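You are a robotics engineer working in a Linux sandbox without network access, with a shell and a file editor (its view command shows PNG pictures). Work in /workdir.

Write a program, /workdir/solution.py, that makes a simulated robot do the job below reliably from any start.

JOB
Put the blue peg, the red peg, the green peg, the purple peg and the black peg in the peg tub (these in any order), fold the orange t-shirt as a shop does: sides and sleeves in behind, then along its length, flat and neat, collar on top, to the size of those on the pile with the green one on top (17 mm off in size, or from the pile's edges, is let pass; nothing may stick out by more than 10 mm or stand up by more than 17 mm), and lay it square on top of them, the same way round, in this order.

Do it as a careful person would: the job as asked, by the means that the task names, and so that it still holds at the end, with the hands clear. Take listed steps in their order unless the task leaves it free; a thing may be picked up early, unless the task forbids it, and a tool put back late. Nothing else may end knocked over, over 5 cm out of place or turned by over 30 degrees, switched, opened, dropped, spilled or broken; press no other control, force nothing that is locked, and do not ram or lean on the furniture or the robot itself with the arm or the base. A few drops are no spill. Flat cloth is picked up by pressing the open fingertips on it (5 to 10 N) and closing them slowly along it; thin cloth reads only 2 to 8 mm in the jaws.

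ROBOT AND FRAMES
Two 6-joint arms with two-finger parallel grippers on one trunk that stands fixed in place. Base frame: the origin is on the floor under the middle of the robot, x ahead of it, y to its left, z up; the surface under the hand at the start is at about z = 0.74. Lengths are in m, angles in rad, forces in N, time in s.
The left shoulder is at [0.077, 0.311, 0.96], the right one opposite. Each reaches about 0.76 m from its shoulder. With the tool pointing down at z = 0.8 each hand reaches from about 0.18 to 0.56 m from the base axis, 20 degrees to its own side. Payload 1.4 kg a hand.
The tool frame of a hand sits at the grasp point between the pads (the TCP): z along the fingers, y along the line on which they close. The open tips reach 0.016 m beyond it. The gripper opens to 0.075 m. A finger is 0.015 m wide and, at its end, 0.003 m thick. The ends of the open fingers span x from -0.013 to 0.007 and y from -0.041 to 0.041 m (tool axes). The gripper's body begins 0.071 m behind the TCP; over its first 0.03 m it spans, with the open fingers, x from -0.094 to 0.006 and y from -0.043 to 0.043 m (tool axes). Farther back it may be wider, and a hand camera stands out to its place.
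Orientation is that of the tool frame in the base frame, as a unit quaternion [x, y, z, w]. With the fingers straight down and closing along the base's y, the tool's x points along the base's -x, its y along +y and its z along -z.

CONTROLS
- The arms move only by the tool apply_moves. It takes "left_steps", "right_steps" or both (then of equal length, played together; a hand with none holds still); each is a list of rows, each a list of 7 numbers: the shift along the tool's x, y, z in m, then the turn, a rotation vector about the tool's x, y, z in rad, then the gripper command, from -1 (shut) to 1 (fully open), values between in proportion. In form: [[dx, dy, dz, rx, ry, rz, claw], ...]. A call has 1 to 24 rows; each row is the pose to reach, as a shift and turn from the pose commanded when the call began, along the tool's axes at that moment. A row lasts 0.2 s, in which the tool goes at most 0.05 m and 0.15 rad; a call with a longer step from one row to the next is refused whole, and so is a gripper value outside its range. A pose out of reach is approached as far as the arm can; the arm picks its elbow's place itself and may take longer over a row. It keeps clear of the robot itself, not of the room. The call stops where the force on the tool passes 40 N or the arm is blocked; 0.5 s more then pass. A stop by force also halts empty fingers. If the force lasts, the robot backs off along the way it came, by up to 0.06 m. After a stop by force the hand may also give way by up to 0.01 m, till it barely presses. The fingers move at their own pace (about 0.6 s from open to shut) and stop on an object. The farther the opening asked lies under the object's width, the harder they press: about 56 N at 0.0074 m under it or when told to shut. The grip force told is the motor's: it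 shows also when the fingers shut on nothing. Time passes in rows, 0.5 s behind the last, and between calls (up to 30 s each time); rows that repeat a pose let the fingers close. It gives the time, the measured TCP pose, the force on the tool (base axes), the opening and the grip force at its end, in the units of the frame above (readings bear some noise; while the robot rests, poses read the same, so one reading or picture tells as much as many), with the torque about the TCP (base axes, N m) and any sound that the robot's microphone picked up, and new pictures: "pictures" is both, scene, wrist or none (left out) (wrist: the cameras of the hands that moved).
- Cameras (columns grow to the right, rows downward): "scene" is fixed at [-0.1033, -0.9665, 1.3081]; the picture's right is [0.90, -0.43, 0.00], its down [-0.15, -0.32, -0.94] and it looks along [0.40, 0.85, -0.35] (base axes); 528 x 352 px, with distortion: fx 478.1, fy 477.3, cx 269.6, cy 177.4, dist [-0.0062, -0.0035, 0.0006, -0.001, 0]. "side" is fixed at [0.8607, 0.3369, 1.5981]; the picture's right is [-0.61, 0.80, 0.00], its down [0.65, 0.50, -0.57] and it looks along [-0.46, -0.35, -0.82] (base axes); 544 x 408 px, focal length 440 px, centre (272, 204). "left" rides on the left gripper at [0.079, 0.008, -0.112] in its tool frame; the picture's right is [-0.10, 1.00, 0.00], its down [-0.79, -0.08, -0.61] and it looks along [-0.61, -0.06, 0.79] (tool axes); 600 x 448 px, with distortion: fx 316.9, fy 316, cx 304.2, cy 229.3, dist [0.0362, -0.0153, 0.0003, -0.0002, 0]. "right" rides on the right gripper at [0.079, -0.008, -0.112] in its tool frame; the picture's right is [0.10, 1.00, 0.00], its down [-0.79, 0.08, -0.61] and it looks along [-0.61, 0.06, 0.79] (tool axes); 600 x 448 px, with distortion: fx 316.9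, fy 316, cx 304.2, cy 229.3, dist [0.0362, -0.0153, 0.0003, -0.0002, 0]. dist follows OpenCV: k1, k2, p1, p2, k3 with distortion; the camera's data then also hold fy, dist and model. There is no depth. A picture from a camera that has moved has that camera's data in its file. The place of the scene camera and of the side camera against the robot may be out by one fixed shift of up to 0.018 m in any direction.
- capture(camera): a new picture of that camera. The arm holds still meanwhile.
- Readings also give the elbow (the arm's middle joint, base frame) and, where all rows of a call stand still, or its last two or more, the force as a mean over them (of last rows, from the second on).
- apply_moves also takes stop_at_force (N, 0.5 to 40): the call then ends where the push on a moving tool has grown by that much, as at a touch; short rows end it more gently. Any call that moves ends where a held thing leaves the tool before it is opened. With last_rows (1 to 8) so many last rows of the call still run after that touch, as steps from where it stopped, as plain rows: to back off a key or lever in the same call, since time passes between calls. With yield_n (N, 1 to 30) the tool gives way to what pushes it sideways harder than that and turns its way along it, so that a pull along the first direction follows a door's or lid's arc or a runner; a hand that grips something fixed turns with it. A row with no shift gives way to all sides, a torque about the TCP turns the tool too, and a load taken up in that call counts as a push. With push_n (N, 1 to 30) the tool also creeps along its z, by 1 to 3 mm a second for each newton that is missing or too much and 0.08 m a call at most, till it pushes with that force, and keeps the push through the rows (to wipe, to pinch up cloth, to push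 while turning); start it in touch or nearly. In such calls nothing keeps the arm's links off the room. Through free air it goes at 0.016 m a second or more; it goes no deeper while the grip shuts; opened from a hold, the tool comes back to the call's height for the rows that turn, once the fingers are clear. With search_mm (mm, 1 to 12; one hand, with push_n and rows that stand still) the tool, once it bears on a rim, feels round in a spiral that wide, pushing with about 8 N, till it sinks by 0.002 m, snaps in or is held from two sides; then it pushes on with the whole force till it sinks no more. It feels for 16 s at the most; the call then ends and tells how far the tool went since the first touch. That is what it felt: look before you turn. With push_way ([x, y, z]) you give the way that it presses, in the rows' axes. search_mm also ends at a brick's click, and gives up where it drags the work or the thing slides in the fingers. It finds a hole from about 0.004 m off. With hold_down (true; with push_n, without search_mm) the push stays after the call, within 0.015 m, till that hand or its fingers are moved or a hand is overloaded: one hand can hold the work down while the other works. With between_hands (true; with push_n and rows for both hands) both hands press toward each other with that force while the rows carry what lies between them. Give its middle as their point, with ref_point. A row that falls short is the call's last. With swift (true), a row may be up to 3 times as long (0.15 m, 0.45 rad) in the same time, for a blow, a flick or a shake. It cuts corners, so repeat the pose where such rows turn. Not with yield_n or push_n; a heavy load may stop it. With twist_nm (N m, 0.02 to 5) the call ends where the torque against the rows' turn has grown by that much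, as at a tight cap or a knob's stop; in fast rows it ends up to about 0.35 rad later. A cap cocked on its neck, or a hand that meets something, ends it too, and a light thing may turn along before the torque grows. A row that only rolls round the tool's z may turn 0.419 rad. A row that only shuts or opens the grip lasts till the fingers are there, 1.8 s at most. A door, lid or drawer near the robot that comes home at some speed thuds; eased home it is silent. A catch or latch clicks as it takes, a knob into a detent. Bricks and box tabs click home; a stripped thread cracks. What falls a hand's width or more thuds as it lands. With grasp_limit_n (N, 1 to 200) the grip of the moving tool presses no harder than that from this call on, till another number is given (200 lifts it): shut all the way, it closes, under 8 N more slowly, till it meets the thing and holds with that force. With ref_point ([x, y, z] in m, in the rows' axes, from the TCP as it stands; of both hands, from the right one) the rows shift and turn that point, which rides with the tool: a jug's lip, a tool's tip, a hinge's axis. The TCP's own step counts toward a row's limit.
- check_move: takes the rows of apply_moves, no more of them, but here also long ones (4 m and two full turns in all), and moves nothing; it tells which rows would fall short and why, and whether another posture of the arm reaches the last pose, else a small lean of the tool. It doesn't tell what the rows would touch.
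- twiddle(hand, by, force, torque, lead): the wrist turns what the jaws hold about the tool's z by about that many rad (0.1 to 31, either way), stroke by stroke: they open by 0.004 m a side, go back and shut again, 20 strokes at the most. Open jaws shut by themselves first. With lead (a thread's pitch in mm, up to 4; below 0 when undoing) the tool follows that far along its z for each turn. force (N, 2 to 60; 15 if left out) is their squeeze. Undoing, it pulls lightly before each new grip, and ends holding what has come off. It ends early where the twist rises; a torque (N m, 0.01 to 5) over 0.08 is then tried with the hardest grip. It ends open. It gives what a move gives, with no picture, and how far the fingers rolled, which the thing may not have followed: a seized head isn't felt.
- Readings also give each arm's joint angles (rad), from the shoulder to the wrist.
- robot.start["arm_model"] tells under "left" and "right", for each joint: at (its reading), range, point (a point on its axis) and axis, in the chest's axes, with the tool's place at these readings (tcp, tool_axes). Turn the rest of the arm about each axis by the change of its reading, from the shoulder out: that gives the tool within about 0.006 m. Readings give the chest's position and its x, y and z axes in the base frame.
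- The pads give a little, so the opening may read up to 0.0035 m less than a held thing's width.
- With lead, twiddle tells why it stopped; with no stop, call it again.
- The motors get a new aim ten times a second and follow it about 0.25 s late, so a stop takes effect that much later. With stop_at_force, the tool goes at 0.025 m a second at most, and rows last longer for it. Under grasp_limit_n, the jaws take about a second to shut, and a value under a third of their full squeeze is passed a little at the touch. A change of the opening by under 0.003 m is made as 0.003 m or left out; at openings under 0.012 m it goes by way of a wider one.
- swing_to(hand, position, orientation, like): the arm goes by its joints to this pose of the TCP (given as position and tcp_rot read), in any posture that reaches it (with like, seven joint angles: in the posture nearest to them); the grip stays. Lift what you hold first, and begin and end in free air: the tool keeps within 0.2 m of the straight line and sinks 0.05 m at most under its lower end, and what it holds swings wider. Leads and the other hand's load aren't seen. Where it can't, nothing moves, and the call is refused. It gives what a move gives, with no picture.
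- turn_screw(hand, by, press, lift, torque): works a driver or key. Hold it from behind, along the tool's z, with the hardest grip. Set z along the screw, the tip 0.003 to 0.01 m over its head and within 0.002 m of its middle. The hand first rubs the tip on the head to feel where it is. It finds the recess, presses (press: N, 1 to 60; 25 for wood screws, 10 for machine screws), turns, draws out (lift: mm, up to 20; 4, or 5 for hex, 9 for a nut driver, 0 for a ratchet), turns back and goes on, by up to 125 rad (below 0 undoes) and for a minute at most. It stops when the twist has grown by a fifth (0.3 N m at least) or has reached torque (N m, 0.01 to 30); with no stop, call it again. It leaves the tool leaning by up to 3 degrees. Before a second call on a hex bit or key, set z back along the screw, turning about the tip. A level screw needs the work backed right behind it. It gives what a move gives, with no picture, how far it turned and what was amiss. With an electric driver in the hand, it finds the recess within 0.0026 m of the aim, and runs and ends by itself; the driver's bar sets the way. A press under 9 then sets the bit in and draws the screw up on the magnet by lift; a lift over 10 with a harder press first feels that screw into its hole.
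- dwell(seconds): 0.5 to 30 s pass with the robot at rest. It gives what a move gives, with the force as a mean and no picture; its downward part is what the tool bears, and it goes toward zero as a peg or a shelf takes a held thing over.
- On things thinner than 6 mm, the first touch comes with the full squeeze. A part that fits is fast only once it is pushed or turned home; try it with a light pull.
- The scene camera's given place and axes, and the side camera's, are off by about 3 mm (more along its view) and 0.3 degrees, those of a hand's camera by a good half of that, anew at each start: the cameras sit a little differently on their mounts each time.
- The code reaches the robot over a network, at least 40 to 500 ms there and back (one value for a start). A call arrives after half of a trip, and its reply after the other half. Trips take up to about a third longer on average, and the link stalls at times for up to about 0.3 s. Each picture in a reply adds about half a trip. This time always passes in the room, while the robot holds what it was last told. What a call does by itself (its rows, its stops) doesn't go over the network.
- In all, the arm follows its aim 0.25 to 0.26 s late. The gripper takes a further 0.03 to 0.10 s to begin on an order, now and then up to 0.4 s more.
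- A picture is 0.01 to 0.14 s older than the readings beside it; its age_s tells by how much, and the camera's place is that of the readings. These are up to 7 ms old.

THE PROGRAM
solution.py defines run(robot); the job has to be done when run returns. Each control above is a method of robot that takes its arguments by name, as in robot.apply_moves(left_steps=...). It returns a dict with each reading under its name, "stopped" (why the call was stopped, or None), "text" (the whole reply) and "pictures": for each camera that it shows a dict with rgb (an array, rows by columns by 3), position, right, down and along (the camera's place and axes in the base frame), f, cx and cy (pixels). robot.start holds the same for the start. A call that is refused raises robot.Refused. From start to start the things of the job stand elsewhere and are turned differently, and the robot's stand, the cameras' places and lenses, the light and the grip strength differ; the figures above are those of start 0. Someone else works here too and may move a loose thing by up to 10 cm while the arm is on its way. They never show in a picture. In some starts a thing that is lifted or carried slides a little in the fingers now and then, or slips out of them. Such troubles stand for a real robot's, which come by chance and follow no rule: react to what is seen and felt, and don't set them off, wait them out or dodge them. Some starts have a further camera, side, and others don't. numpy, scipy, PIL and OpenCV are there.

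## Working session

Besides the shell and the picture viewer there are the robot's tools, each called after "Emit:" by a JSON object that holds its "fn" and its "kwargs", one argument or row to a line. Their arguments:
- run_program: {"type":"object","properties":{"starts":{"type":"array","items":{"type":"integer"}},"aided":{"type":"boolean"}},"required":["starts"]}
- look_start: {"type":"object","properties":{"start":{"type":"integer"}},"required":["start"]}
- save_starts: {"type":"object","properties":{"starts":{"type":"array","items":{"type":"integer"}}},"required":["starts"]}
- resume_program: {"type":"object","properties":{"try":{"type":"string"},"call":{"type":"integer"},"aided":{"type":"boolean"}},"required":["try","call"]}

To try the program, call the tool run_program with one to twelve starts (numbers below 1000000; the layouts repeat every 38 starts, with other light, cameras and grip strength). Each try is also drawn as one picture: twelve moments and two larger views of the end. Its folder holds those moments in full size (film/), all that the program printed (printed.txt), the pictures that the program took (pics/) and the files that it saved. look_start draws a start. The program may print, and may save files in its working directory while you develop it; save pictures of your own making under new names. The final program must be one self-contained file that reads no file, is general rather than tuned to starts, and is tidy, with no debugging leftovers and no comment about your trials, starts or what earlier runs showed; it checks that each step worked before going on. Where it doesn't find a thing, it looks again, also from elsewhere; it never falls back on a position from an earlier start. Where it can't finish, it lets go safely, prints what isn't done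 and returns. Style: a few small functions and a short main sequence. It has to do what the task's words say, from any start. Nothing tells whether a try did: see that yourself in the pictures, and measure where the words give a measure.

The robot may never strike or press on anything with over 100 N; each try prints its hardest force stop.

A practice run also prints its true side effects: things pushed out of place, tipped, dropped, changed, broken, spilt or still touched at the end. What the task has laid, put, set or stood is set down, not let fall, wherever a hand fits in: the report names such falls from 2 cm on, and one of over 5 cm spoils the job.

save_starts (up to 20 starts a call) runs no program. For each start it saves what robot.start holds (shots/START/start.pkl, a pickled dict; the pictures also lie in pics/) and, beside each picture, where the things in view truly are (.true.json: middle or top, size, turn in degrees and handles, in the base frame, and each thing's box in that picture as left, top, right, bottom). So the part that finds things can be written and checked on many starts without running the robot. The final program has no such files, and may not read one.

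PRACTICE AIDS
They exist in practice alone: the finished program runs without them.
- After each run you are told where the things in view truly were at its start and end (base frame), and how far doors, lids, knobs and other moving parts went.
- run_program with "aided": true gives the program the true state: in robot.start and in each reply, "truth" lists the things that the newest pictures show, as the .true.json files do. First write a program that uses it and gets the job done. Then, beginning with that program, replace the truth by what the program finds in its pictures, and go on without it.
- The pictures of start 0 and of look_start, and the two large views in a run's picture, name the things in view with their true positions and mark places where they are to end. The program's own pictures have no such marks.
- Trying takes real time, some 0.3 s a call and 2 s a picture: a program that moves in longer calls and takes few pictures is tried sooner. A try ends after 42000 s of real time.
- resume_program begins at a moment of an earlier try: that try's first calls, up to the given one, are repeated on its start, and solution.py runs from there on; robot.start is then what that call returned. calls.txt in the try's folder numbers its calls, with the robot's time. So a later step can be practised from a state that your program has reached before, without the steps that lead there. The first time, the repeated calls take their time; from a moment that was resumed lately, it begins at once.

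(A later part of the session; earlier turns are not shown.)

```bash
cd /workdir; cat src/a_arm.py
```

```text
from functools import cached_property
from itertools import product

import cv2
import numpy as np
from scipy.optimize import least_squares
from scipy.spatial.transform import Rotation

rad = np.radians
UP = np.array([0.0, 0.0, 1.0])
TABLE = 0.74
TRAVEL = 0.85                                   # fingertips at this height clear everything on the table
OPEN = 0.075
TIP = np.array([-0.003, 0.0, 0.016])            # middle of the fingertips, from the TCP
EYE = np.array([0.082, 0.0, -0.128])            # hand camera, from the fingertips
WRIST = np.array([-0.041, 0.0, -0.1823])        # where the last two axes meet, from the fingertips
HAND = np.array([EYE, [0.045, 0, -0.14], WRIST, [0, 0.055, -0.1], [0, -0.055, -0.1], [-0.08, 0.04, -0.1], [-0.08, -0.04, -0.1]])
BULK = np.array([0.028, 0.015, 0.045, 0.018, 0.018, 0.018, 0.018])     # radii of balls round the hand's points
LINKS = 0.264, 0.2522, 0.0739                   # upper arm, forearm and wrist
CROOK = 0.2402                                  # the elbow's reading when the arm is straight
JOINTS = [0, 1, 3, 4, 5, 6]                     # the readings that belong to real joints
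DEAD_BAND = rad([0.3, 1.25, 1.05, 1.25, 0.75, 1.05])   # how far friction makes each joint trail
STIFFNESS = np.array([80.0, 80.0, 80.0, 10.0, 10.0, 10.0])


class Failed(Exception):
    """A step that cannot be finished."""


# ---------------------------------------------------------------- geometry

def rot(v):
    return cv2.Rodrigues(np.asarray(v, float))[0]


def rotvec(R):
    return Rotation.from_matrix(R).as_rotvec()


def heading(a):
    return np.array([np.cos(a), np.sin(a), 0.0])


def angle(v):
    return np.arctan2(v[1], v[0])


def wrap(a, period=2 * np.pi):
    return (a + period / 2) % period - period / 2


def at(p, z):
    return np.array([p[0], p[1], z])


def blend(R0, R1, share):
    return R0 @ rot(share * rotvec(R0.T @ R1))


def pointing(yaw, tilt=0.0, side=0.0, spin=0.0):
    """Fingers down, closing across the heading yaw. Tilt swings the tips along it, side to its left,
    and spin turns the hand to the left about its fingers."""
    return rot(yaw * UP) @ rot([side, 0, 0]) @ rot([0, -tilt, 0]) @ rot(spin * UP) @ np.diag([-1.0, 1.0, -1.0])


def placed(pose, points, z=TABLE):
    """Points given in the frame of a pose (x, y, yaw), in the base frame."""
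    points = np.asarray(points, float)
    return at(pose, z) + points[..., :1] * heading(pose[2]) + points[..., 1:2] * heading(pose[2] + np.pi / 2)


def local(pose, points):
    """Base points in the frame of a pose: along its heading, and to the left of it."""
    d = np.asarray(points)[..., :2] - np.asarray(pose[:2])
    return np.stack([d @ heading(pose[2])[:2], d @ heading(pose[2] + np.pi / 2)[:2]], -1)


def box_distance(points, pose, size, top):
    """How far points are from a box that stands on the table."""
    beyond = np.c_[np.abs(local(pose, points)) - np.asarray(size) / 2, points[:, 2] - top]
    return np.linalg.norm(np.maximum(beyond, 0), axis=1)


# ---------------------------------------------------------------- arms

class Arm:
    """Kinematics and planning of one arm. Poses are those of the fingertips; planned steps wait in a queue."""

    def __init__(self, start, name, obstacles):
        model, chest = start["arm_model"][name], np.array(start["chest position"])
        self.name, self.obstacles = name, obstacles
        self.home = np.array(model["at"])[JOINTS]
        self.limits = np.array(model["range"])[JOINTS]
        self.limits[2] = 0.3, 2.9
        self.points = np.array(model["point"])[JOINTS] + chest
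        self.axes = np.array(model["axis"])[JOINTS]
        self.axes /= np.linalg.norm(self.axes, axis=1, keepdims=True)
        self.tcp = np.array(model["tcp"]) + chest
        self.frame = Rotation.from_matrix(np.array(model["tool_axes"]).T).as_matrix()
        self.errors, self.shift = np.zeros(15), np.zeros(3)
        self.usual = self.solve(at(self.points[0] + [0.36, 0, 0], TABLE), pointing(0))
        self.white = table_colour(start["pictures"][name]["rgb"])
        self.read(start)
        self.sync()
        self.gap = OPEN

    def read(self, reply):
        self.q = np.array(reply[self.name + "_joint angles"])[JOINTS]
        self.opening = reply[self.name + "_opening"]
        self.reading = (np.array(reply[self.name + "_position"]),
                        Rotation.from_quat(reply[self.name + "_tcp_rot"]).as_matrix())

    def sync(self):
        """Plans on from where the arm is, as the robot does after a stop."""
        self.command, self.aim, self.wanted = self.reading, self.q, self.q
        self.trail, self.bias, self.queue = np.zeros(6), np.zeros(6), []

    def correct(self, errors):
        """Takes joint offsets (6), the camera's mount (6) and the fingertips' error in the usual posture (3)."""
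        self.errors = errors
        self.shift = self.chain(self.usual)[0] - self.chain(self.usual + errors[:6])[0] + errors[12:]

    def chain(self, q):
        """Fingertip position and orientation as the robot reckons them, and how each joint raises the tips."""
        R, t, points, axes = np.eye(3), np.zeros(3), np.empty((6, 3)), np.empty((6, 3))
        for j in range(6):
            points[j], axes[j] = R @ self.points[j] + t, R @ self.axes[j]
            turn = rot(self.axes[j] * (q[j] - self.home[j]))
            t = t + R @ (self.points[j] - turn @ self.points[j])
            R = R @ turn
        tip = R @ (self.tcp + self.frame @ TIP) + t
        return tip, R @ self.frame, axes[:, 0] * (tip - points)[:, 1] - axes[:, 1] * (tip - points)[:, 0]

    def corrected(self, q):
        tip, R, _ = self.chain(q + self.errors[:6])
        return tip + self.shift, R

    def pose(self):
        return self.corrected(self.q)

    def goal(self):
        return self.corrected(self.aim)

    def bearing(self, p):
        return angle(np.asarray(p)[:2] - self.points[0, :2])

    def span(self, p):
        return np.linalg.norm(np.asarray(p)[:2] - self.points[0, :2])

    def solve(self, p, R, margin=0.03):
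        """Joint angles for a pose, or None if it is out of reach."""
        wrist, (upper, fore, last) = p - self.shift + R @ WRIST, LINKS
        waist = self.bearing(wrist)
        R = rot(-waist * UP) @ R
        pitch, sway = np.arctan2(R[0, 2], R[2, 2]) % (2 * np.pi), -np.arcsin(R[1, 2])
        out = self.span(wrist) - self.span(self.points[1]) - last * np.sin(pitch)
        up = wrist[2] - self.points[1, 2] - last * np.cos(pitch)
        elbow = np.arccos(np.clip((out ** 2 + up ** 2 - upper ** 2 - fore ** 2) / (2 * upper * fore), -1, 1))
        shoulder = np.arctan2(out, up) - np.arctan2(fore * np.sin(elbow), upper + fore * np.cos(elbow))
        roll = angle((rot([0, pitch, 0]) @ rot([sway, 0, 0])).T @ R[:, 0])
        waist, sway, roll = np.sign(self.axes[0, 2]) * np.array([waist, sway, roll])
        q = np.array([waist, shoulder, elbow + CROOK, pitch - shoulder - elbow - CROOK, sway + np.pi / 2, roll]) - self.errors[:6]
        inside = (q > self.limits[:, 0] + margin) & (q < self.limits[:, 1] - margin)
        return q if inside.all() and elbow > 4 * margin else None

    def clear(self, p, R):
        """Whether the hand's body and camera keep off the table, the trunk and the known things."""
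        balls = p + HAND @ R.T
        gaps = [box_distance(balls, *box) for box in self.obstacles.values()]
        return (np.min([balls[:, 2] - TABLE, *gaps], 0) > BULK).all()

    def reaches(self, p, R):
        return self.solve(p, R, margin=0.08) is not None and self.clear(p, R)

    def step(self, p, R, gap=None, press=0.0):
        """Plans one step; at the end of its reach the hand leans outward."""
        for lean in rad(np.arange(0, 31, 2)):
            q = self.solve(p, rot(lean * heading(self.bearing(p) - np.pi / 2)) @ R, margin=0.05)
            if q is not None:
                self.aim = q
                return self.stay(1, gap, press)
        raise Failed(f"the place {np.round(p, 2)} is out of the {self.name} arm's reach")

    def stay(self, count=1, gap=None, press=0.0):
        self.gap = self.gap if gap is None else gap
        self.queue += [(self.aim, self.gap, press)] * count
        return self

    def line(self, p, R=None, gap=None, press=0.0, pace=0.03):
        """Plans a straight line from the last planned pose."""
        p0, R0 = self.goal()
        turn = rotvec(R0.T @ (R0 if R is None else R))
        count = int(max(np.linalg.norm(p - p0) / pace, np.linalg.norm(turn) / 0.11) - 0.01) + 1
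        for s in np.arange(1, count + 1) / count:
            self.step(p0 + s * (p - p0), R0 @ rot(s * turn), gap, press)
        return self

    def swing(self, p, R, gap=None, pace=0.04):
        """Plans a way through joint space that neither sags nor comes near the trunk."""
        q0, q1, p0 = self.aim, self.solve(p, R), self.goal()[0]
        if q1 is None:
            return self.step(p, R)
        self.bias = np.zeros(6)
        count = int(max(np.linalg.norm(p - p0), np.abs(q1 - q0).max() * 0.3) / pace) + 1
        for s in np.arange(1, count) / count:
            self.aim = q0 + s * (q1 - q0)
            tip, frame = self.goal()
            tip[2] = max(tip[2], p0[2] + s * (p[2] - p0[2]))
            places = [tip + out * heading(self.bearing(tip)) for out in np.arange(0, 0.15, 0.005)]
            places = [c for c in places if self.clear(c, frame)][:1]
            if places and self.solve(places[0], frame) is not None:
                self.aim = self.solve(places[0], frame)
            self.stay(1, gap)
        return self.step(p, R, gap)

    def above(self, p, R):
        """A place over p at travelling height, drawn back or out as far as the arm needs."""
        places = [at(p, max(p[2], TRAVEL)) + out * heading(self.bearing(p)) for out in sorted(np.arange(-0.1, 0.1, 0.01), key=abs)]
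        return next((c for c in places if self.reaches(c, R)), p)

    def trim(self):
        """Changes the joints' lead so that those that came to rest off their aim go on to it, or back."""
        error, lead = self.aim - self.q, DEAD_BAND * self.trail + self.bias
        pull = self.aim + lead - self.q
        off = np.abs(error) > rad([0.1, 0.15, 0.15, 0.3, 0.3, 0.6])
        lead = np.where(off, np.where(error * pull > 0, lead + error, -0.6 * pull), lead)
        self.trail = np.where(off, np.sign(error), self.trail)
        self.bias = np.clip(lead - DEAD_BAND * self.trail, -rad(2), rad(2))
        return self.stay()

    def order(self, q, gap, press):
        """The TCP command for a step; it leads the joints by their friction and adds the wanted downward push."""
        self.trail = np.clip(self.trail + (q - self.wanted) / rad(0.25), -1, 1)
        self.wanted = q
        lead = DEAD_BAND * self.trail + self.bias - press * self.chain(q)[2] / STIFFNESS
        tip, R, _ = self.chain(np.clip(q + lead, self.limits[:, 0] + 0.005, self.limits[:, 1] - 0.005))
        return tip - R @ TIP, R, 2 * gap / OPEN - 1


class Rig:
    """Both arms and their cameras."""

    def __init__(self, robot):
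        self.robot = robot
        self.obstacles = {"trunk": ((0, 0, 0), (0.33, 0.95), 0.85), "shoulders": ((0, 0, 0), (0.24, 0.9), 1.05)}
        self.left, self.right = self.arms = [Arm(robot.start, name, self.obstacles) for name in ("left", "right")]

    def read(self, reply):
        for arm in self.arms:
            arm.read(reply)
        return reply

    def rows(self, arms):
        """Empties the arms' queues into rows of commands, one for each arm, that are short enough to play."""
        rows = [[(*arm.command, None) for arm in arms]]
        for i in range(max(len(arm.queue) for arm in arms)):
            pairs = [(last, arm.order(*arm.queue[min(i, len(arm.queue) - 1)])) for arm, last in zip(arms, rows[-1])]
            count = 1 + int(max(max(np.linalg.norm(b[0] - a[0]) / 0.049, np.linalg.norm(rotvec(a[1].T @ b[1])) / 0.148)
                                for a, b in pairs))
            for s in np.arange(1, count + 1) / count:
                rows.append([(a[0] + s * (b[0] - a[0]), blend(a[1], b[1], s), b[2]) for a, b in pairs])
        for arm in arms:
            arm.queue = []
        return rows[1:]

    def play(self):
        """Plays what is planned for both arms together; tells whether it ran to its end."""
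        arms = [arm for arm in self.arms if arm.queue]
        rows = self.rows(arms) if arms else []
        while rows:
            part, rows, call = rows[:24], rows[24:], {}
            for k, arm in enumerate(arms):
                p0, R0 = arm.command
                call[arm.name + "_steps"] = [[*(R0.T @ (p - p0)).tolist(), *rotvec(R0.T @ R).tolist(), float(claw)]
                                             for p, R, claw in (row[k] for row in part)]
                arm.command = part[-1][k][:2]
            reply = self.read(self.robot.apply_moves(**call))
            if reply["stopped"] or "out of reach" in reply["text"]:
                for arm in arms:
                    arm.sync()
                return False
        return True

    def settle(self, *arms, within=0.002):
        """Plays the plan and works off what friction has left of the way, with the hands in free air."""
        done = self.play()
        for _ in range(3):
            for arm in arms:
                if done and np.linalg.norm(arm.pose()[0] - arm.goal()[0]) > within:
                    arm.trim()
            done = done and self.play()
        return done

    def go(self, arm, p, R, gap=None):
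        """Takes the hand to a pose by a way that clears the things on the table."""
        if arm.goal()[0][2] < TRAVEL - 0.01:
            arm.line(arm.above(*arm.goal()), pace=0.04)
        arm.swing(arm.above(p, R), R, gap)
        if p[2] < TRAVEL:
            arm.line(p)
        return self.play() and np.linalg.norm(arm.pose()[0] - p) < 0.03

    def park(self, arm):
        self.go(arm, np.array([0.28, 0.3 if arm is self.left else -0.42, 1.0]), pointing(0, rad(5)), OPEN)

    def look(self, arm):
        return Picture(self.robot.capture(camera=arm.name)["pictures"][arm.name], arm)

    def overlook(self, arm, target, height, yaw):
        """A picture of a place from as straight above as the arm can, the picture's down about along yaw."""
        out = arm.bearing(target)
        for back, share in sorted(product(np.arange(-0.2, 0.5, 0.025), (0, 0.3, 0.6)), key=lambda w: abs(w[0]) + 0.2 * w[1]):
            R = rot(-np.arctan2(back, height) * heading(out + np.pi / 2)) @ pointing(yaw + share * wrap(out - yaw), rad(-22))
            p = at(target, TABLE + height) - back * heading(out) - R @ EYE
            if arm.reaches(p, R):
                self.go(arm, p, R)
                break
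        return self.look(arm)
```

```bash
cd /workdir; cat src/b_see.py
```

```text
# ---------------------------------------------------------------- seeing

def table_colour(rgb, known=None):
    """The colour of the bright plain surfaces in a picture, or the known one if it shows few of them."""
    pixels = rgb[::3, ::3].reshape(-1, 3).astype(np.float32) + 1
    plain = pixels[(pixels.min(1) > 0.66 * pixels.max(1)) & (pixels.mean(1) > (60 if known is None else 0.6 * known.mean()))]
    if known is not None and len(plain) < 0.1 * len(pixels):
        return known
    return np.median(plain[plain.sum(1) > 0.85 * np.percentile(plain.sum(1), 90)], 0)


class Picture:
    """A picture of a hand camera. Its place follows the arm's calibration."""

    def __init__(self, data, arm):
        self.arm, self.q = arm, arm.q
        self.colour = cv2.GaussianBlur(data["rgb"].astype(np.float32), (0, 0), 0.8) / table_colour(data["rgb"], arm.white)
        self.K = np.array([[data["f"], 0, data["cx"]], [0, data.get("fy", data["f"]), data["cy"]], [0, 0, 1.0]])
        self.dist = np.array(data.get("dist", np.zeros(5)), float)
        tip, R = arm.chain(self.q)[:2]
        self.mount = R.T @ (data["position"] - tip), R.T @ np.array([data["right"], data["down"], data["along"]]).T

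    def place(self):
        tip, R = self.arm.corrected(self.q)[:2]
        return tip + R @ (self.mount[0] + self.arm.errors[6:9]), R @ rot(self.arm.errors[9:12]) @ self.mount[1]

    def rays(self, pixels):
        if not len(pixels):
            return np.zeros((0, 3))
        flat = cv2.undistortPoints(np.asarray(pixels, float).reshape(-1, 1, 2), self.K, self.dist)[:, 0]
        rays = np.c_[flat, np.ones(len(flat))]
        return rays / np.linalg.norm(rays, axis=1, keepdims=True)

    def ground(self, pixels, z):
        """Where the pixels' rays meet the height z."""
        c, R = self.place()
        d = self.rays(pixels) @ R.T
        return c + d * ((z - c[2]) / np.minimum(d[:, 2], -1e-3))[:, None]

    def sample(self, image, points):
        """An image's values at a grid of base points; NaN where these are not seen."""
        c, R = self.place()
        seen = (points - c) @ R
        flat = seen[..., :2] / np.maximum(seen[..., 2:], 1e-4)
        r2 = np.minimum((flat ** 2).sum(-1, keepdims=True), 3)
        xy = flat * (1 + self.dist[0] * r2 + self.dist[1] * r2 ** 2) * self.K.diagonal()[:2] + self.K[:2, 2]
        xy = np.clip(xy, -9, 2000).astype(np.float32)
        return cv2.remap(np.where(self.hidden, np.nan, image).astype(np.float32), xy[..., 0], xy[..., 1],
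                         cv2.INTER_LINEAR, borderValue=np.nan)

    @cached_property
    def dark(self):
        _, saturation, value = self.hsv
        return (value < 0.2) | ((value < 0.38) & (saturation < 0.45))

    @cached_property
    def hidden(self):
        """The robot's own dark parts and the picture's border."""
        labels = cv2.connectedComponents(self.dark.astype(np.uint8))[1]
        own = np.isin(labels, labels[-1][labels[-1] > 0]).astype(np.uint8)
        own[[0, -1]] = own[:, [0, -1]] = 1
        return cv2.dilate(own, np.ones((7, 7))) > 0

    @cached_property
    def hsv(self):
        return np.moveaxis(cv2.cvtColor(self.colour, cv2.COLOR_RGB2HSV), -1, 0)

    def mask(self, name):
        hue, saturation, value = self.hsv
        if name == "black":
            found = self.dark & (saturation < 0.6) & ~self.hidden
        else:
            middle, reach, least = HUES[name]
            found = (np.abs(wrap(hue - middle, 360)) < reach) & (saturation > least) & (saturation * value > 0.09)
        return cv2.morphologyEx(found.astype(np.uint8), cv2.MORPH_OPEN, np.ones((3, 3)))

    def blobs(self, name, least=100):
        """For each patch of a colour, the pixels of its outline that are seen steeply and not hidden."""
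        found, across = [], np.arange(-4, 5.01, 0.5)
        for c in cv2.findContours(self.mask(name), cv2.RETR_EXTERNAL, cv2.CHAIN_APPROX_NONE)[0]:
            if cv2.contourArea(c) < least:
                continue
            t = (np.roll(c, -3, 0) - np.roll(c, 3, 0))[:, 0]
            keep = ~self.hidden[c[:, 0, 1], c[:, 0, 0]] & t.any(1)
            keep &= (self.rays(c[:, 0]) @ self.place()[1].T)[:, 2] < -0.4
            if keep.sum() < 12:
                continue
            c, n = c[keep, 0], (np.c_[-t[:, 1], t[:, 0]] / np.linalg.norm(t + 1e-6, axis=1, keepdims=True))[keep]
            xy = (c[:, None] + n[:, None] * across[:, None]).astype(np.float32)
            v = cv2.remap(self.colour, xy[..., 0], xy[..., 1], cv2.INTER_LINEAR, borderMode=cv2.BORDER_REPLICATE)
            if name != "black":
                v = v - v.mean(2, keepdims=True)
            step = v[:, :1] - v[:, -1:]
            share = np.clip(((v - v[:, -1:]) * step).sum(2) / ((step ** 2).sum(2) + 1e-6), 0, 1)
            found.append(c + n * (across[0] - 0.25 + 0.5 * share.sum(1, keepdims=True)))
        return found

    @cached_property
    def cloth(self):
        """The outline of the orange shirt, as pixels."""
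        return np.vstack([np.zeros((0, 2))] + self.blobs("orange", 1500))


HUES = {"orange": (23, 11, 0.5), "yellow": (52, 14, 0.5), "green": (135, 45, 0.2),
        "red": (355, 14, 0.5), "blue": (215, 28, 0.4), "purple": (280, 32, 0.3)}


CORNERS = np.array([[0.5, 0.5], [0.5, -0.5], [-0.5, -0.5], [-0.5, 0.5]])
PEG, TUB, RIM = np.array([0.076, 0.022]), np.array([0.123, 0.123]), TABLE + 0.06


def hull(pixels):
    """Those of an outline's pixels that lie on its convex hull."""
    return pixels[nearest_side(pixels, cv2.convexHull(pixels.astype(np.float32))[:, 0])[1] < 1.5]


def fit_box(pic, pixels, heights, size=None):
    """Pose (x, y, yaw along its length) and size of a box that fills an outline between some heights."""
    layers = np.array([pic.ground(pixels, z)[:, :2] for z in heights])
    (x, y), sides, turn = cv2.minAreaRect((layers.mean(0) * 1000).astype(np.float32))
    guess = np.array([x / 1000, y / 1000, rad(turn + 90 * (sides[0] < sides[1])), max(sides) / 1000, min(sides) / 1000])

    def misfit(v):
        return (np.abs(local(v, layers)) - (v[3:] if size is None else np.array(size)) / 2).max(2).min(0)

    best = guess
    for scale in (0.006, 0.0015):
        best = least_squares(lambda v: np.r_[misfit(v), (v - guess) * [0.05, 0.05, 0, 0.05, 0.05]], best, loss="cauchy", f_scale=scale,
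                             x_scale=[1, 1, 10, 1, 1]).x
    return best[:3], best[3:], np.median(np.abs(misfit(best)))


# The shirt's outline as it lies open: distance from the hem, and from the middle line.
HALF = np.array([[0.0, 0.166], [0.267, 0.166], [0.2505, 0.2045], [0.3444, 0.2615], [0.4028, 0.1653],
                 [0.4424, 0.0674], [0.4536, 0.0543], [0.4428, 0.0311], [0.439, 0.0]])
OUTLINE = np.vstack([HALF, HALF[-2::-1] * [1, -1]])
CLOTH = TABLE + 0.002


def match_shirt(pics):
    """The rough pose (middle of the hem, heading to the collar) of the open shirt, and how well it fits."""
    cell = 0.005
    grid = np.stack(np.meshgrid(np.arange(-0.1, 1.2, cell), np.arange(-1.0, 0.6, cell), [CLOTH], indexing="ij"), -1)[:, :, 0]
    seen = np.sign(np.nansum([p.sample(2.0 * p.mask("orange") - 1, grid) for p in pics], 0)).astype(np.float32)
    best = 0, None
    for yaw in rad(np.arange(-40, 41, 4)):
        inside = np.zeros((160, 160), np.uint8)
        cv2.fillPoly(inside, [np.int32(placed((0.2, 0.4, yaw), OUTLINE)[:, 1::-1] / cell)], 1)
        template = 2.0 * inside - cv2.dilate(inside, np.ones((17, 17)))
        _, score, _, (col, row) = cv2.minMaxLoc(cv2.matchTemplate(seen, template.astype(np.float32), cv2.TM_CCORR))
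        if score / np.abs(template).sum() > best[0]:
            best = score / np.abs(template).sum(), np.r_[grid[row, col, :2] + [0.2, 0.4], yaw]
    return best[::-1]


def nearest_side(points, polygon):
    """For each point, the index of the nearest side of a polygon and the distance to it."""
    d = np.roll(polygon, -1, 0) - polygon
    t = np.clip(((points[:, None] - polygon) * d).sum(2) / (d * d).sum(1), 0, 1)
    gap = np.linalg.norm(points[:, None] - polygon - t[..., None] * d, axis=2)
    return gap.argmin(1), gap.min(1)


def fit_shirt(pics, shirt, arm=None, beyond=-1.0):
    """Fits the shirt's pose to its outline left of `beyond`; with an arm, also that arm's errors."""
    spread = np.r_[rad([1.0, 0.8, 1.3, 2.5, 2.0, 2.5]), [0.002] * 3, rad([0.3] * 3), [0.003] * 3]

    def misfit(x, views):
        if arm:
            arm.correct(x[3:])
        corners, out = placed(x[:3], OUTLINE, CLOTH), []
        for pic, rays, sides in views:
            c, R = pic.place()
            n = np.cross(corners - c, np.roll(corners, -1, 0) - c)
            out.append(pic.K[0, 0] * ((n / np.linalg.norm(n, axis=1, keepdims=True))[sides] * (rays @ R.T)).sum(1))
        return np.concatenate(out)

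    def cost(x, views, scale):
        e = misfit(x, views)
        return np.r_[0.3 * e / (1 + (e / scale) ** 2) ** 0.3, (x[:3] - shirt) / 0.1, x[3:] / spread[:len(x) - 3]]

    x = np.r_[shirt, arm.errors if arm else []]
    for scale in (20, 8, 3, 1.5, 1.5):
        views = []
        for pic in pics:
            points = local(x[:3], pic.ground(pic.cloth[::6], CLOTH))
            sides, gap = nearest_side(points, OUTLINE)
            keep = (gap < 0.06) & (points[:, 1] > beyond)
            views.append((pic, pic.rays(pic.cloth[::6][keep]), sides[keep]))
        if sum(len(v[1]) for v in views) < 30:
            raise Failed("too little of the shirt is seen")
        x = least_squares(cost, x, args=(views, scale), x_scale=0.01, max_nfev=6).x
    return x[:3], np.median(np.abs(misfit(x, views)))


def cloth_points(pics, frame, z=TABLE + 0.005):
    """The shirt's outline in some pictures, in a frame."""
    return local(frame, np.vstack([p.ground(p.cloth, z) for p in pics]))


def table_edge(pic, shirt):
    """The x up to which the table is seen to go on in front of the hem."""
    x = shirt[0] - np.arange(0.015, 0.2, 0.002)
    grid = np.stack(np.meshgrid(x, shirt[1] + np.arange(-0.08, 0.08, 0.005), [TABLE]), -1)[:, :, 0]
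    light = np.nan_to_num(pic.sample(pic.colour.mean(2), grid))
    ends = np.abs(light[:, 4:] - light[:, :-4]) > 0.07 * light[:, :-4]
    ends[:, -1] = True
    return np.median(x[ends.argmax(1)[light[:, 0] > 0]]) if light[:, 0].any() else x[0]


def see_pile(pic):
    """Pose (middle, heading to the collar) and size of the green shirt; its print lies away from the collar."""
    for pixels in sorted(pic.blobs("green", 1500), key=len, reverse=True):
        pose, size, error = fit_box(pic, pixels, TABLE + np.array([0.028, 0.036]))
        spots = np.stack(np.meshgrid(np.linspace(-0.4, 0.4, 60) * size[0], np.linspace(-0.35, 0.35, 30) * size[1]), -1)
        printed = pic.sample(pic.colour[..., 0] > 0.6, placed(pose, spots, TABLE + 0.04)) > 0.5
        if np.abs(size - [0.207, 0.176]).max() < 0.022 and error < 0.004 and printed.any():
            return np.r_[pose[:2], wrap(pose[2] + np.pi * (spots[printed, 0].mean() > 0))], size
    return None


def see_peg(pic, colour):
    """Pose (middle, heading along it) of a peg that lies on the table, or None."""
    found = []
    for pixels in pic.blobs(colour, 120):
        if np.ptp(pic.ground(pixels, TABLE), axis=0).max() < 0.13:
            pose, size, error = fit_box(pic, hull(pixels), TABLE + np.array([0.002, 0.008, 0.015]))
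            around = pic.sample(pic.hsv[2], placed(pose, CORNERS[None] * (PEG + 0.03)))
            if abs(size[0] - PEG[0]) < 0.016 and abs(size[1] - PEG[1]) < 0.011 and pose[0] > 0.13 and (around > 0.4).sum() > 1:
                found.append((np.abs(size - PEG).sum() + error, pose))
    return min(found, key=lambda f: f[0])[1] if found else None


def see_tub(pic):
    """Pose of the yellow tub, or None."""
    patches = [b for b in pic.blobs("yellow", 300) if np.ptp(pic.ground(b, RIM), axis=0).max() > 0.04]
    if patches:
        pixels = np.vstack(patches)[::2]
        pose, _, error = fit_box(pic, pixels, np.linspace(TABLE + 0.004, RIM, 7), TUB)
        if error < 0.003 and np.ptp(local(pose, pic.ground(pixels, RIM)), axis=0).min() > 0.09:
            return pose
    return None
```

```bash
cd /workdir; cat src/c_pegs.py; cat src/c_cloth.py
```

```text
# ---------------------------------------------------------------- finding the things

def find_shirt(rig):
    """The pose of the open shirt; its outline also serves to calibrate both arms."""
    pics = []
    for place, yaw in (((0.42, -0.25), 90), ((0.45, -0.25), -70), ((0.45, 0.0), 70), ((0.55, -0.5), -90)):
        pics.append(rig.overlook(rig.right, place, 0.4, rad(yaw)))
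        shirt, score = match_shirt(pics)
        if score > 0.55 and len(pics) > 1:
            break
    if score < 0.45:
        raise Failed("the orange t-shirt was not found")
    rig.obstacles["beyond the table"] = (0.5, shirt[1] + 1.22, 0), (2.0, 1.0), 2.0
    views = {rig.right: ((0.0, -0.12, 0.3, -80), (0.32, -0.22, 0.23, -10), (0.36, 0.15, 0.28, 30), (0.03, 0.12, 0.24, 50)),
             rig.left: ((0.22, 0.05, 0.4, -90), (0.03, 0.14, 0.23, -60), (0.32, 0.2, 0.24, -40), (0.25, 0.15, 0.35, 20),
                        (0.03, 0.1, 0.3, -130))}
    for arm in (rig.right, rig.left):
        pics = [pic for pic in pics if pic.arm is arm]
        pics += [rig.overlook(arm, placed(shirt, (u, v)), height, rad(yaw)) for u, v, height, yaw in views[arm]]
        fitted, error = fit_shirt(pics, shirt, arm)
        note(rig, "found", arm.name, fitted, "err", error, "offs", np.degrees(arm.errors[:6]), arm.errors[6:9], arm.errors[12:])
        shirt = fitted if arm is rig.right else shirt
        rig.park(arm)
    return shirt


def search(rig, arm, name, see, places):
    """Looks over one place after another, and then again from another side, till a thing is seen."""
    for yaw, place in product((90, -30), places):
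        found = see(rig.overlook(arm, place, 0.4, rad(yaw) * np.sign(arm.bearing(place) + 0.3)))
        if found is not None:
            return found
    raise Failed(f"the {name} was not found")


# ---------------------------------------------------------------- the pegs

COLOURS = ["blue", "red", "green", "purple", "black"]
SLOTS = [(-0.02, 0), (0.02, 0), (-0.015, 1), (0.015, 1), (0.0, 2)]      # off the tub's middle, and the layer
LEFT = [(0.08, 0.35), (0.3, 0.36), (0.08, 0.5), (0.08, 0.15), (0.33, 0.52), (0.33, 0.15)]     # places to search, from the hem


def cheapest(options, fits, what):
    """The cheapest of some (cost, position, orientation) that fits."""
    for _, p, R in sorted(options, key=lambda o: o[0]):
        if fits(p, R):
            return p, R
    raise Failed(f"{what} is out of reach")


def mouth(p, R):
    """The place over the tub's rim from which the hand goes down to p."""
    return at(p, RIM + 0.02) - 0.008 * at(R[:, 2], 0)


def tub_pose(arm, tub, slot, axis=None):
    """The hand's pose for setting a peg, whose axis in the hand is given, down in a slot of the tub."""
    fingers = np.array([[x, y * (0.016 + 0.28 * s), -s] for s in np.arange(0, 0.09, 0.01) for x in (0.009, -0.01 - 0.9 * s) for y in (-1, 1)])
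    options, out = [], arm.bearing(tub)
    for turn, tilt in product(rad(np.arange(-40, 41, 10)), rad(np.arange(0, 56, 5))):
        R = pointing(out + turn, tilt)
        slant = 0.0 if axis is None else abs(R[2] @ axis)
        ends = np.outer([-1, 1], R[:, 0] * PEG[0] / 2 / np.linalg.norm(R[:2, 0]))
        for along, share, lift in product((0, 0.007, 0.014), (1, 0.7), (0, 0.008, 0.016, 0.03)):
            p = placed((*tub[:2], out + turn), (along, share * slot[0]), TABLE + 0.009 + 0.015 * slot[1] + slant * PEG[0] / 2 + lift)
            low = p + fingers @ R.T
            room = 0.058 - np.abs(local(tub, np.vstack([low[low[:, 2] < RIM], p + ends, mouth(p, R) + ends]))).max()
            if room > 0.003:
                options.append((lift + 0.03 * slant + 0.01 * abs(tilt - 0.3) + 0.005 * abs(turn) + 0.02 * (1 - share)
                                + 3 * max(0.013 - room, 0), p, R))
    return cheapest(options, lambda p, R: arm.reaches(p, R) and arm.reaches(mouth(p, R), R), "the tub")


def peg_pose(arm, peg, tilt):
    """The hand's pose for taking a peg across its width, with about the given tilt."""
    options = [(abs(t - tilt) + 2 * abs(side) + 0.1 * abs(wrap(yaw - arm.bearing(peg))), at(peg, TABLE + 0.005 + 0.004 * abs(t)), pointing(yaw, t, side))
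               for yaw, t, side in product((peg[2], peg[2] + np.pi), rad(np.arange(-35, 41, 5)), rad(np.arange(-30, 31, 10)))]
    return cheapest(options, lambda p, R: arm.reaches(p, R) and arm.reaches(p + 0.024 * UP, R), "a peg")


def take_peg(rig, arm, colour, peg, tilt):
    """Takes a peg after a close look; gives its axis in the hand, or None if it is not held."""
    for _ in range(3):
        R = peg_pose(arm, peg, tilt)[1]
        before, peg = peg, see_peg(rig.overlook(arm, peg, 0.235, angle(-R[:, 0])), colour)
        note(rig, colour, before, peg)
        if peg is None:
            return None
        if np.linalg.norm(peg[:2] - before[:2]) < 0.02:
            break
    p, R = peg_pose(arm, peg, tilt)
    rig.go(arm, p + 0.024 * UP, R, 0.046)
    rig.settle(arm, within=0.003)
    arm.line(p, pace=0.008).stay().stay(4, gap=0.0)
    rig.play()
    note(rig, "grip", arm=arm)
    arm.line(arm.goal()[0] + 0.025 * UP).line(arm.above(*arm.goal()))
    rig.play()
    return R.T @ heading(peg[2]) if 0.01 < arm.opening < 0.03 else None


def see_tub_again(rig, arm, tub, places):
    """The tub's pose from close by."""
    for _ in range(3):
        before, tub = tub, see_tub(rig.overlook(arm, tub, 0.27, arm.bearing(tub)))
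        note(rig, "tub", before, tub, arm=arm)
        if tub is None:
            tub = search(rig, arm, "peg tub", see_tub, [before, *places])
        rig.obstacles["tub"] = tub, TUB, RIM
        if np.linalg.norm(tub[:2] - before[:2]) < 0.025:
            break
    return tub


def put_peg(rig, arm, slot, axis, places):
    """Sets the held peg down in the tub; tells whether it stayed in the hand till then."""
    for attempt in range(3):
        tub = see_tub_again(rig, arm, rig.obstacles["tub"][0], places)
        p, R = tub_pose(arm, tub, (slot[0] / (1 + attempt), slot[1]), axis)
        if arm.opening < 0.01:
            return False
        arm.swing(arm.above(p, R), R).line(mouth(p, R))
        if rig.settle(arm, within=0.003):
            arm.line(p, pace=0.012).stay()
            rig.play()
        note(rig, "down", p, arm=arm)
        held, inside = arm.opening > 0.01, np.linalg.norm(arm.pose()[0] - p) < 0.022 + 0.008 * attempt
        if inside:
            arm.stay(3, gap=max(arm.opening, 0.015) + 0.009)
        arm.line(mouth(p, R), R, pace=0.02).line(arm.above(p, R))
        rig.play()
        if inside:
            return held
    raise Failed("a peg could not be lowered into the tub")


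def clear_pegs(rig, shirt):
    """Puts every peg that lies on the table in the tub."""
    arm, places = rig.left, placed(shirt, LEFT)
    rig.obstacles["tub"] = search(rig, arm, "peg tub", see_tub, places[1:]), TUB, RIM
    left, known, tries = set(COLOURS), {}, dict.fromkeys(COLOURS, 0)

    def see_pegs(pic):
        seen = {colour: see_peg(pic, colour) for colour in COLOURS}
        known.update({c: peg for c, peg in seen.items() if peg is not None and np.abs(local(rig.obstacles["tub"][0], peg)).max() > 0.065})
        return known or None

    while left:
        if not known:
            search(rig, arm, " and the ".join(f"{colour} peg" for colour in left), see_pegs, places)
        left |= set(known)
        tub, slot = rig.obstacles["tub"][0], SLOTS[-len(left)]
        colour = min(known, key=lambda c: (tries[c], np.linalg.norm(known[c][:2] - tub[:2])))
        tries[colour] += 1
        if tries[colour] > 5:
            raise Failed(f"not in the tub: {', '.join(left)}")
        axis = take_peg(rig, arm, colour, known.pop(colour), np.arccos(-tub_pose(arm, tub, slot)[1][2, 2]) / tries[colour])
        if axis is not None and put_peg(rig, arm, slot, axis, places):
            left.remove(colour)
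        arm.gap = OPEN
        if not left:
            see_pegs(rig.overlook(arm, tub, 0.4, -np.pi / 2))
            left = set(known)
    rig.park(arm)


# ---------------------------------------------------------------- handling cloth

P = dict(gap=0.028, out=0.004, dip=4, press=4.0, lay=15, hem_c=0.010, tip_c=0.006, peak=0.7,
         hem_line=0.089, tip_line=0.092, hem_u=0.02, lgap=0.032, lout=0.005, high=0.26, lend=0.42, inset=0.022, ltilt=25,
         cgap=0.055, cout=0.006, cside=35, beyond=0.03, ctilt=0)
PACKET = np.array([0.229, 0.189])
PILE_TOP = TABLE + 0.042


def stance(arm, p, yaw, side=0, tilt=0, least=-25):
    """The hand's orientation nearest to a wanted one (in degrees) with which it reaches a place and the air above it."""
    options = [(abs(t - tilt - 1) + 2 * abs(turn) + 1.5 * abs(lean), t, turn, lean)
               for t, turn, lean in product(range(least, 56, 5), (0, -12, 12, -25, 25), (0, -10, 10, -20, 20, -35, 35))]
    for _, t, turn, lean in sorted(options):
        R = pointing(yaw + rad(turn), rad(t), rad(side + lean))
        if arm.reaches(p, R) and arm.reaches(p + 0.02 * UP - 0.02 * R[:, 2], R):
            return R
    raise Failed(f"the place {np.round(p[:2], 2)} is out of reach")


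def together(hands, pace=0.02):
    """Plans straight lines for both hands that keep step with each other."""
    starts = {arm: arm.goal() for arm in hands}
    count = int(max(np.linalg.norm(hands[arm][0] - starts[arm][0]) for arm in hands) / pace) + 1
    for arm, (p, R) in hands.items():
        for s in np.arange(1, count + 1) / count:
            arm.step(starts[arm][0] + s * (p - starts[arm][0]), blend(starts[arm][1], R, s))


def hover(rig, arm, p, R):
    """A picture from just above a place that the hand is going to touch."""
    rig.go(arm, p + 0.03 * UP - 0.03 * R[:, 2], R, OPEN)
    return rig.look(arm)


def outermost(pic, guess, outward, within, z=CLOTH):
    """The point of the shirt's outline near a guess that lies farthest out."""
    points = pic.ground(pic.cloth, z)
    points = points[np.linalg.norm(points[:, :2] - guess[:2], axis=1) < within]
    if len(points) < 10:
        raise Failed("the shirt's edge is not where it should be")
    return points[np.argsort(points @ outward)[-3:]].mean(0)


def touch(rig, hands, gap, press):
    """Sets the open fingertips of one hand or both down and presses them on."""
    for arm, (p, R) in hands.items():
        if np.linalg.norm(arm.goal()[0] - p) > 0.12:
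            rig.go(arm, p + 0.03 * UP - 0.02 * R[:, 2], R, gap)
    for arm, (p, R) in hands.items():
        arm.line(p + 0.016 * UP, R, gap, pace=0.02)
    rig.settle(*hands)
    for arm, (p, R) in hands.items():
        arm.line(p, pace=0.008).stay(press=press)
    rig.play()
    for arm in hands:
        note(rig, "touch", arm=arm, snap=True)


def pinch(rig, hands, inward, gap, out):
    """Pinches edges up: one fingertip goes on the table beside the edge, and closes on the other, which holds the cloth."""
    across = {arm: at(R[:, 1], 0) * np.sign(R[:, 1] @ inward) for arm, (_, R) in hands.items()}
    inner = {arm: at(edge, TABLE + 0.001) + (gap - out) * across[arm] for arm, (edge, _) in hands.items()}
    touch(rig, {arm: (inner[arm] - gap / 2 * across[arm], hands[arm][1]) for arm in hands}, gap, P["press"])
    for i, width in enumerate([*np.linspace(gap, 0.013, int((gap - 0.013) / 0.007) + 2)[1:], 0, 0, 0]):
        for arm in hands:
            arm.step(inner[arm] - max(width / 2, 0.002) * across[arm], hands[arm][1], width, P["press"] * (1 - 0.1 * (i % 2)))
    rig.play()
    for arm in hands:
        note(rig, "shut", arm=arm, snap=True)
    return holding(*hands)


def holding(*arms):
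    return all(0.001 < arm.opening < 0.015 for arm in arms)


def let_go(rig, arms, onward, gap=0.02, sweep=0.025):
    """Opens the fingers and strokes what they held flat."""
    for arm in arms:
        p = arm.goal()[0]
        arm.line(p + 0.004 * onward, gap=gap).line(p + 0.008 * onward).line(p + sweep * onward + 0.006 * UP, pace=0.01)
        arm.line(p + (sweep + 0.005) * onward + 0.04 * UP)
    rig.play()


def slide(rig, p, yaw, shift):
    """Presses the open fingertips on the cloth and slides it over the table."""
    arm = rig.right
    R = stance(arm, max(p, p + shift, key=arm.span), yaw)
    touch(rig, {arm: (p, R)}, OPEN, 3.0)
    arm.line(p + shift, press=3.0, pace=0.012).stay(press=2.5).line(p + shift + 0.03 * UP)
    rig.play()


# ---------------------------------------------------------------- the shirt

def find_pile(rig, places):
    """The pose of the pile's top shirt."""
    pile = search(rig, rig.right, "pile with the green t-shirt", see_pile, places)[0]
    pile = (see_pile(rig.overlook(rig.right, pile, 0.4, pile[2] - np.pi / 2)) or [pile])[0]
    rig.obstacles["pile"] = pile, PACKET, PILE_TOP
    note(rig, "pile", pile)
    return pile


def refit_shirt(rig, shirt, beyond=-1.0):
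    """The shirt's pose from two new pictures."""
    pics = [rig.overlook(rig.right, placed(shirt, (0.22, v)), 0.4, rad(yaw)) for v, yaw in ((0.1, 90), (0.0, -80))]
    fitted = fit_shirt(pics, match_shirt(pics)[0] if beyond < -0.3 else shirt, beyond=beyond)[0]
    note(rig, "refit", fitted, fitted - shirt, pics=pics[:1])
    return fitted


def bring_near(rig, shirt, edge, beyond):
    """Slides the shirt, which lies open left of `beyond`, till its hem and sleeves are within easy reach."""
    rim = np.vstack([np.linspace(a, b, 8) for a, b in zip(OUTLINE, np.roll(OUTLINE, -1, 0))])
    rim = placed(shirt, np.c_[rim[:, 0], np.maximum(rim[:, 1], beyond)])
    tips = placed(shirt, [(0.32, 0.25), (0.32, max(-0.25, beyond))])
    hem = min(rim[:, 0])

    def room(shift):
        return min(box_distance(rim + shift, *rig.obstacles[name]).min() for name in ("pile", "tub") if name in rig.obstacles)

    def cost(shift):
        far = max(rig.right.span(tip + shift) for tip in tips)
        return (max(far, 0.63 if beyond < -0.3 else 0.66) + 0.2 * np.linalg.norm(shift) + 0.01 * shift.any()
                + 3 * max(min(edge + 0.01, hem) - hem - shift[0], 0.245 - hem - shift[0], 0) + 3 * max(min(0.04, room(0)) - room(shift), 0))

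    shift = min((np.array([x, y, 0]) / 100 for x, y in product(range(-12, 10), range(-14, 7))), key=cost)
    note(rig, "pull", shift, "edge", edge, "room", room(0), room(shift), "far", [round(rig.right.span(t + shift), 3) for t in tips])
    if not shift.any():
        return shirt
    lead = np.clip(local((0, 0, shirt[2]), 0.15 * shift / np.linalg.norm(shift)), (-1, beyond + 0.13), 1)
    slide(rig, placed(shirt, lead + (0.2, 0), CLOTH), shirt[2], shift)
    return refit_shirt(rig, shirt + shift, beyond + 0.05)


def fold_corner(rig, shirt, side, corner, guess, outward, shift, line, slack, height):
    """Lays a corner of the shirt over a fold line that runs along it."""
    arm = rig.right
    inward = -side * heading(shirt[2] + np.pi / 2)
    seen = placed(shirt, np.multiply(guess, [1, side]), CLOTH)
    for attempt in range(3):
        pic = hover(rig, arm, seen, stance(arm, seen + 0.015 * inward, shirt[2], -side * P["dip"]))
        seen = outermost(pic, seen, heading(shirt[2] + side * outward), 0.07)
        note(rig, "corner off", local(shirt, seen) - corner * [1, side])
        place = seen + shift * heading(shirt[2])
        R = stance(arm, place + 0.012 * inward, shirt[2], -side * P["dip"])
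        if pinch(rig, {arm: (place, R)}, inward, P["gap"], P["out"]):
            break
    else:
        raise Failed("a corner of the shirt could not be pinched")
    start = arm.goal()[0]
    held = corner[1] + P["out"] - P["gap"]
    end = placed(shirt, (corner[0] + shift, side * (2 * line - held + slack)), TABLE + height)
    R1 = stance(arm, end, shirt[2], side * P["lay"])
    for a in np.linspace(0, np.pi, int(np.linalg.norm(end - start) / 0.015) + 2)[1:]:
        share = 0.3 * (1 - np.cos(a)) + 0.4 * a / np.pi
        arm.line(start + share * (end - start) + P["peak"] * (held - line) * np.sin(a) * UP, blend(R, R1, share))
    done = rig.play() and holding(arm)
    note(rig, "laid", done, arm=arm, snap=True)
    let_go(rig, [arm], inward)
    return done


STATIONS = np.array([0.04, 0.13, 0.22, 0.31, 0.39])


def widths(pics, shirt, side):
    """How far the outline lies from the middle line on one side, at some distances from the hem."""
    points = cloth_points(pics, shirt) * [1, side]
    near = [points[(np.abs(points[:, 0] - u) < 0.025) & (points[:, 1] > 0.03), 1] for u in STATIONS]
    return np.array([np.median(v) if len(v) else np.nan for v in near])


def see_strip(rig, guess):
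    """The pose (middle of the hem, heading to the collar) of the shirt with its sides folded, and its widths."""
    pics = [rig.overlook(rig.right, placed(guess, (0.22, 0)), 0.38, guess[2] + np.pi / 2)]
    a, b = widths(pics, guess, -1), widths(pics, guess, 1)
    ok = np.isfinite(a + b)
    slope, middle = np.polyfit(STATIONS[ok], ((b - a) / 2)[ok], 1)
    points = cloth_points(pics, guess)
    hem = np.median(points[(points[:, 0] < 0.04) & (np.abs(points[:, 1]) < 0.06), 0])
    note(rig, "strip", a, b, "hem", hem, pics=pics)
    return np.r_[placed(guess, (hem, middle))[:2], guess[2] + slope], a + b


def fold_sides(rig, shirt, edge):
    for side, beyond in ((-1, -1.0), (1, -0.09)):
        shirt = bring_near(rig, refit_shirt(rig, shirt, beyond + 0.05), edge, beyond)
        fold_corner(rig, shirt, side, HALF[0], HALF[0], rad(135), P["hem_u"], P["hem_line"], P["hem_c"], 0.012)
        fold_corner(rig, shirt, side, HALF[3], (0.315, 0.245), rad(76), -0.003, P["tip_line"], P["tip_c"], 0.012 if side < 0 else 0.02)
    return see_strip(rig, shirt)


def fold_length(rig, strip, width, edge):
    """Lifts the hem with both hands, which draws the shirt nearer, and lays it on the shoulders."""
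    reach = max(edge + 0.03, 0.28) + 0.2
    shift = min((np.array([0, y, 0]) for y in np.arange(0, 0.2, 0.01)),
                key=lambda w: max(rig.left.span((reach, strip[1] + w[1] + 0.07)), 0.64) + 0.1 * w[1])
    note(rig, "left by", shift)
    if shift[1] > 0.015:
        slide(rig, placed(strip, (0.19, 0), CLOTH), strip[2] + np.pi / 2, shift)
        strip, width = see_strip(rig, strip + shift)
    ahead, sides = heading(strip[2]), {rig.left: 1, rig.right: -1}
    half = np.nan_to_num(width[0], nan=0.185) / 2 - P["inset"]

    def facing(arm, p, lean):
        return stance(arm, p, strip[2] - sides[arm] * np.pi / 2, sides[arm] * lean, P["ltilt"], P["ltilt"])

    for attempt in range(3):
        hands = {}
        for arm, side in sides.items():
            guess = placed(strip, (0, side * half), CLOTH)
            R = facing(arm, guess + 0.012 * ahead, P["dip"])
            seen = outermost(hover(rig, arm, guess + 0.012 * ahead, R), guess, -ahead, 0.025)
            hands[arm] = placed(strip, (local(strip, seen)[0], side * half)), R
            note(rig, "hem seen", arm.name, local(strip, seen))
        if pinch(rig, hands, ahead, P["lgap"], P["lout"]):
            break
    else:
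        raise Failed("the hem could not be pinched")
    starts = {arm: arm.goal()[0] for arm in sides}

    def carry(*ways):
        for u, z, lean in ways:
            ends = {arm: starts[arm] + u * ahead + z * UP for arm in sides}
            together({arm: (p, facing(arm, p, lean)) for arm, p in ends.items()})
        return rig.play() and holding(*sides)

    high = P["high"]
    done = carry((0.02, 0.1, 10), (0.0, high, 15))
    for arm in sides:
        note(rig, "up", done, arm=arm, snap=True)
    done = carry((0.03, 0.17, 5), (0.1, 0.13, 0), (0.15, 0.07, -10))
    pics = [rig.look(arm) for arm in sides]
    points = cloth_points(pics, strip)
    collar = np.sort(points[np.abs(points[:, 1]) < 0.08, 0])[-3]
    note(rig, "collar", done, collar, "slid", 0.4536 - collar, pics=pics)
    end = collar - (0.4536 - P["lend"]) - 2 * (P["lgap"] - P["lout"]) + 0.005
    done = carry((end - 0.02, 0.04, -15), (end, 0.025, -15))
    for arm in sides:
        note(rig, "laid", done, arm=arm, snap=True)
    let_go(rig, sides, ahead)
    rig.park(rig.left)
    return see_packet(rig, np.r_[placed(strip, (collar - 0.115, 0))[:2], strip[2]], TABLE)


def see_packet(rig, guess, z):
    pic = rig.overlook(rig.right, guess, 0.36, guess[2] + (np.pi / 2 if z == TABLE else -np.pi / 2))
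    pose, size, error = fit_box(pic, pic.cloth[::2], z + np.array([0.004, 0.014]))
    pose[2] = guess[2] + wrap(pose[2] - guess[2], np.pi)
    note(rig, "packet", pose, size, error, pics=[pic])
    return pose, size


def lay_on_pile(rig, packet, size, pile):
    """Lifts the folded shirt by a corner of its fold and lays it over onto the pile along its diagonal."""
    arm = rig.right
    slant, long = np.arctan2(size[1], size[0]), np.hypot(*size)
    inward = heading(packet[2] - slant)
    guess = placed(packet, size * [-0.5, 0.5], CLOTH)
    R = stance(arm, guess + 0.02 * inward, angle(inward) + np.pi / 2, -P["dip"], P["ctilt"])
    seen = outermost(hover(rig, arm, guess + 0.02 * inward, R), guess, -inward, 0.04, TABLE + 0.006)
    note(rig, "corner", seen - guess)
    if not pinch(rig, {arm: (seen, R)}, inward, P["cgap"], P["cout"]):
        raise Failed("the folded shirt could not be pinched")
    start, hang = arm.goal()[0], long - (P["cgap"] - P["cout"]) - (seen - guess) @ inward
    top = at(start + 0.16 * inward, PILE_TOP + hang + 0.025)
    arm.line(start + 0.03 * UP + 0.005 * inward, pace=0.015).line(top, stance(arm, top, angle(inward) + np.pi / 2, 0, 20), pace=0.02)
    done = rig.play()
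    note(rig, "lifted", done, arm=arm, snap=True)
    along = heading(pile[2] + slant)
    end = placed(pile, -size / 2, PILE_TOP + 0.012) + (long - hang) * along
    over = at(end + (hang + P["beyond"] - 0.03) * along, top[2])
    yaw = angle(along) - np.pi / 2
    R0, R1 = stance(arm, over, yaw, 0, 20), stance(arm, end, yaw, P["cside"], P["ctilt"])
    arm.swing(over, R0, pace=0.02).stay(2)
    done = rig.play()
    note(rig, "over", done, arm=arm, snap=True)
    low = at(over, PILE_TOP + hang - 0.02)
    arm.line(low, pace=0.02)
    for share in np.linspace(0, 1, 18)[1:]:
        p = at(low + share * (end - low), end[2] + (low[2] - end[2]) * (1 - share) ** 1.1)
        arm.line(p, blend(R0, R1, share))
    done = rig.settle(arm)
    note(rig, "down", done, arm=arm, snap=True)
    let_go(rig, [arm], -along, 0.03, 0.05)
    see_packet(rig, pile, PILE_TOP)
```

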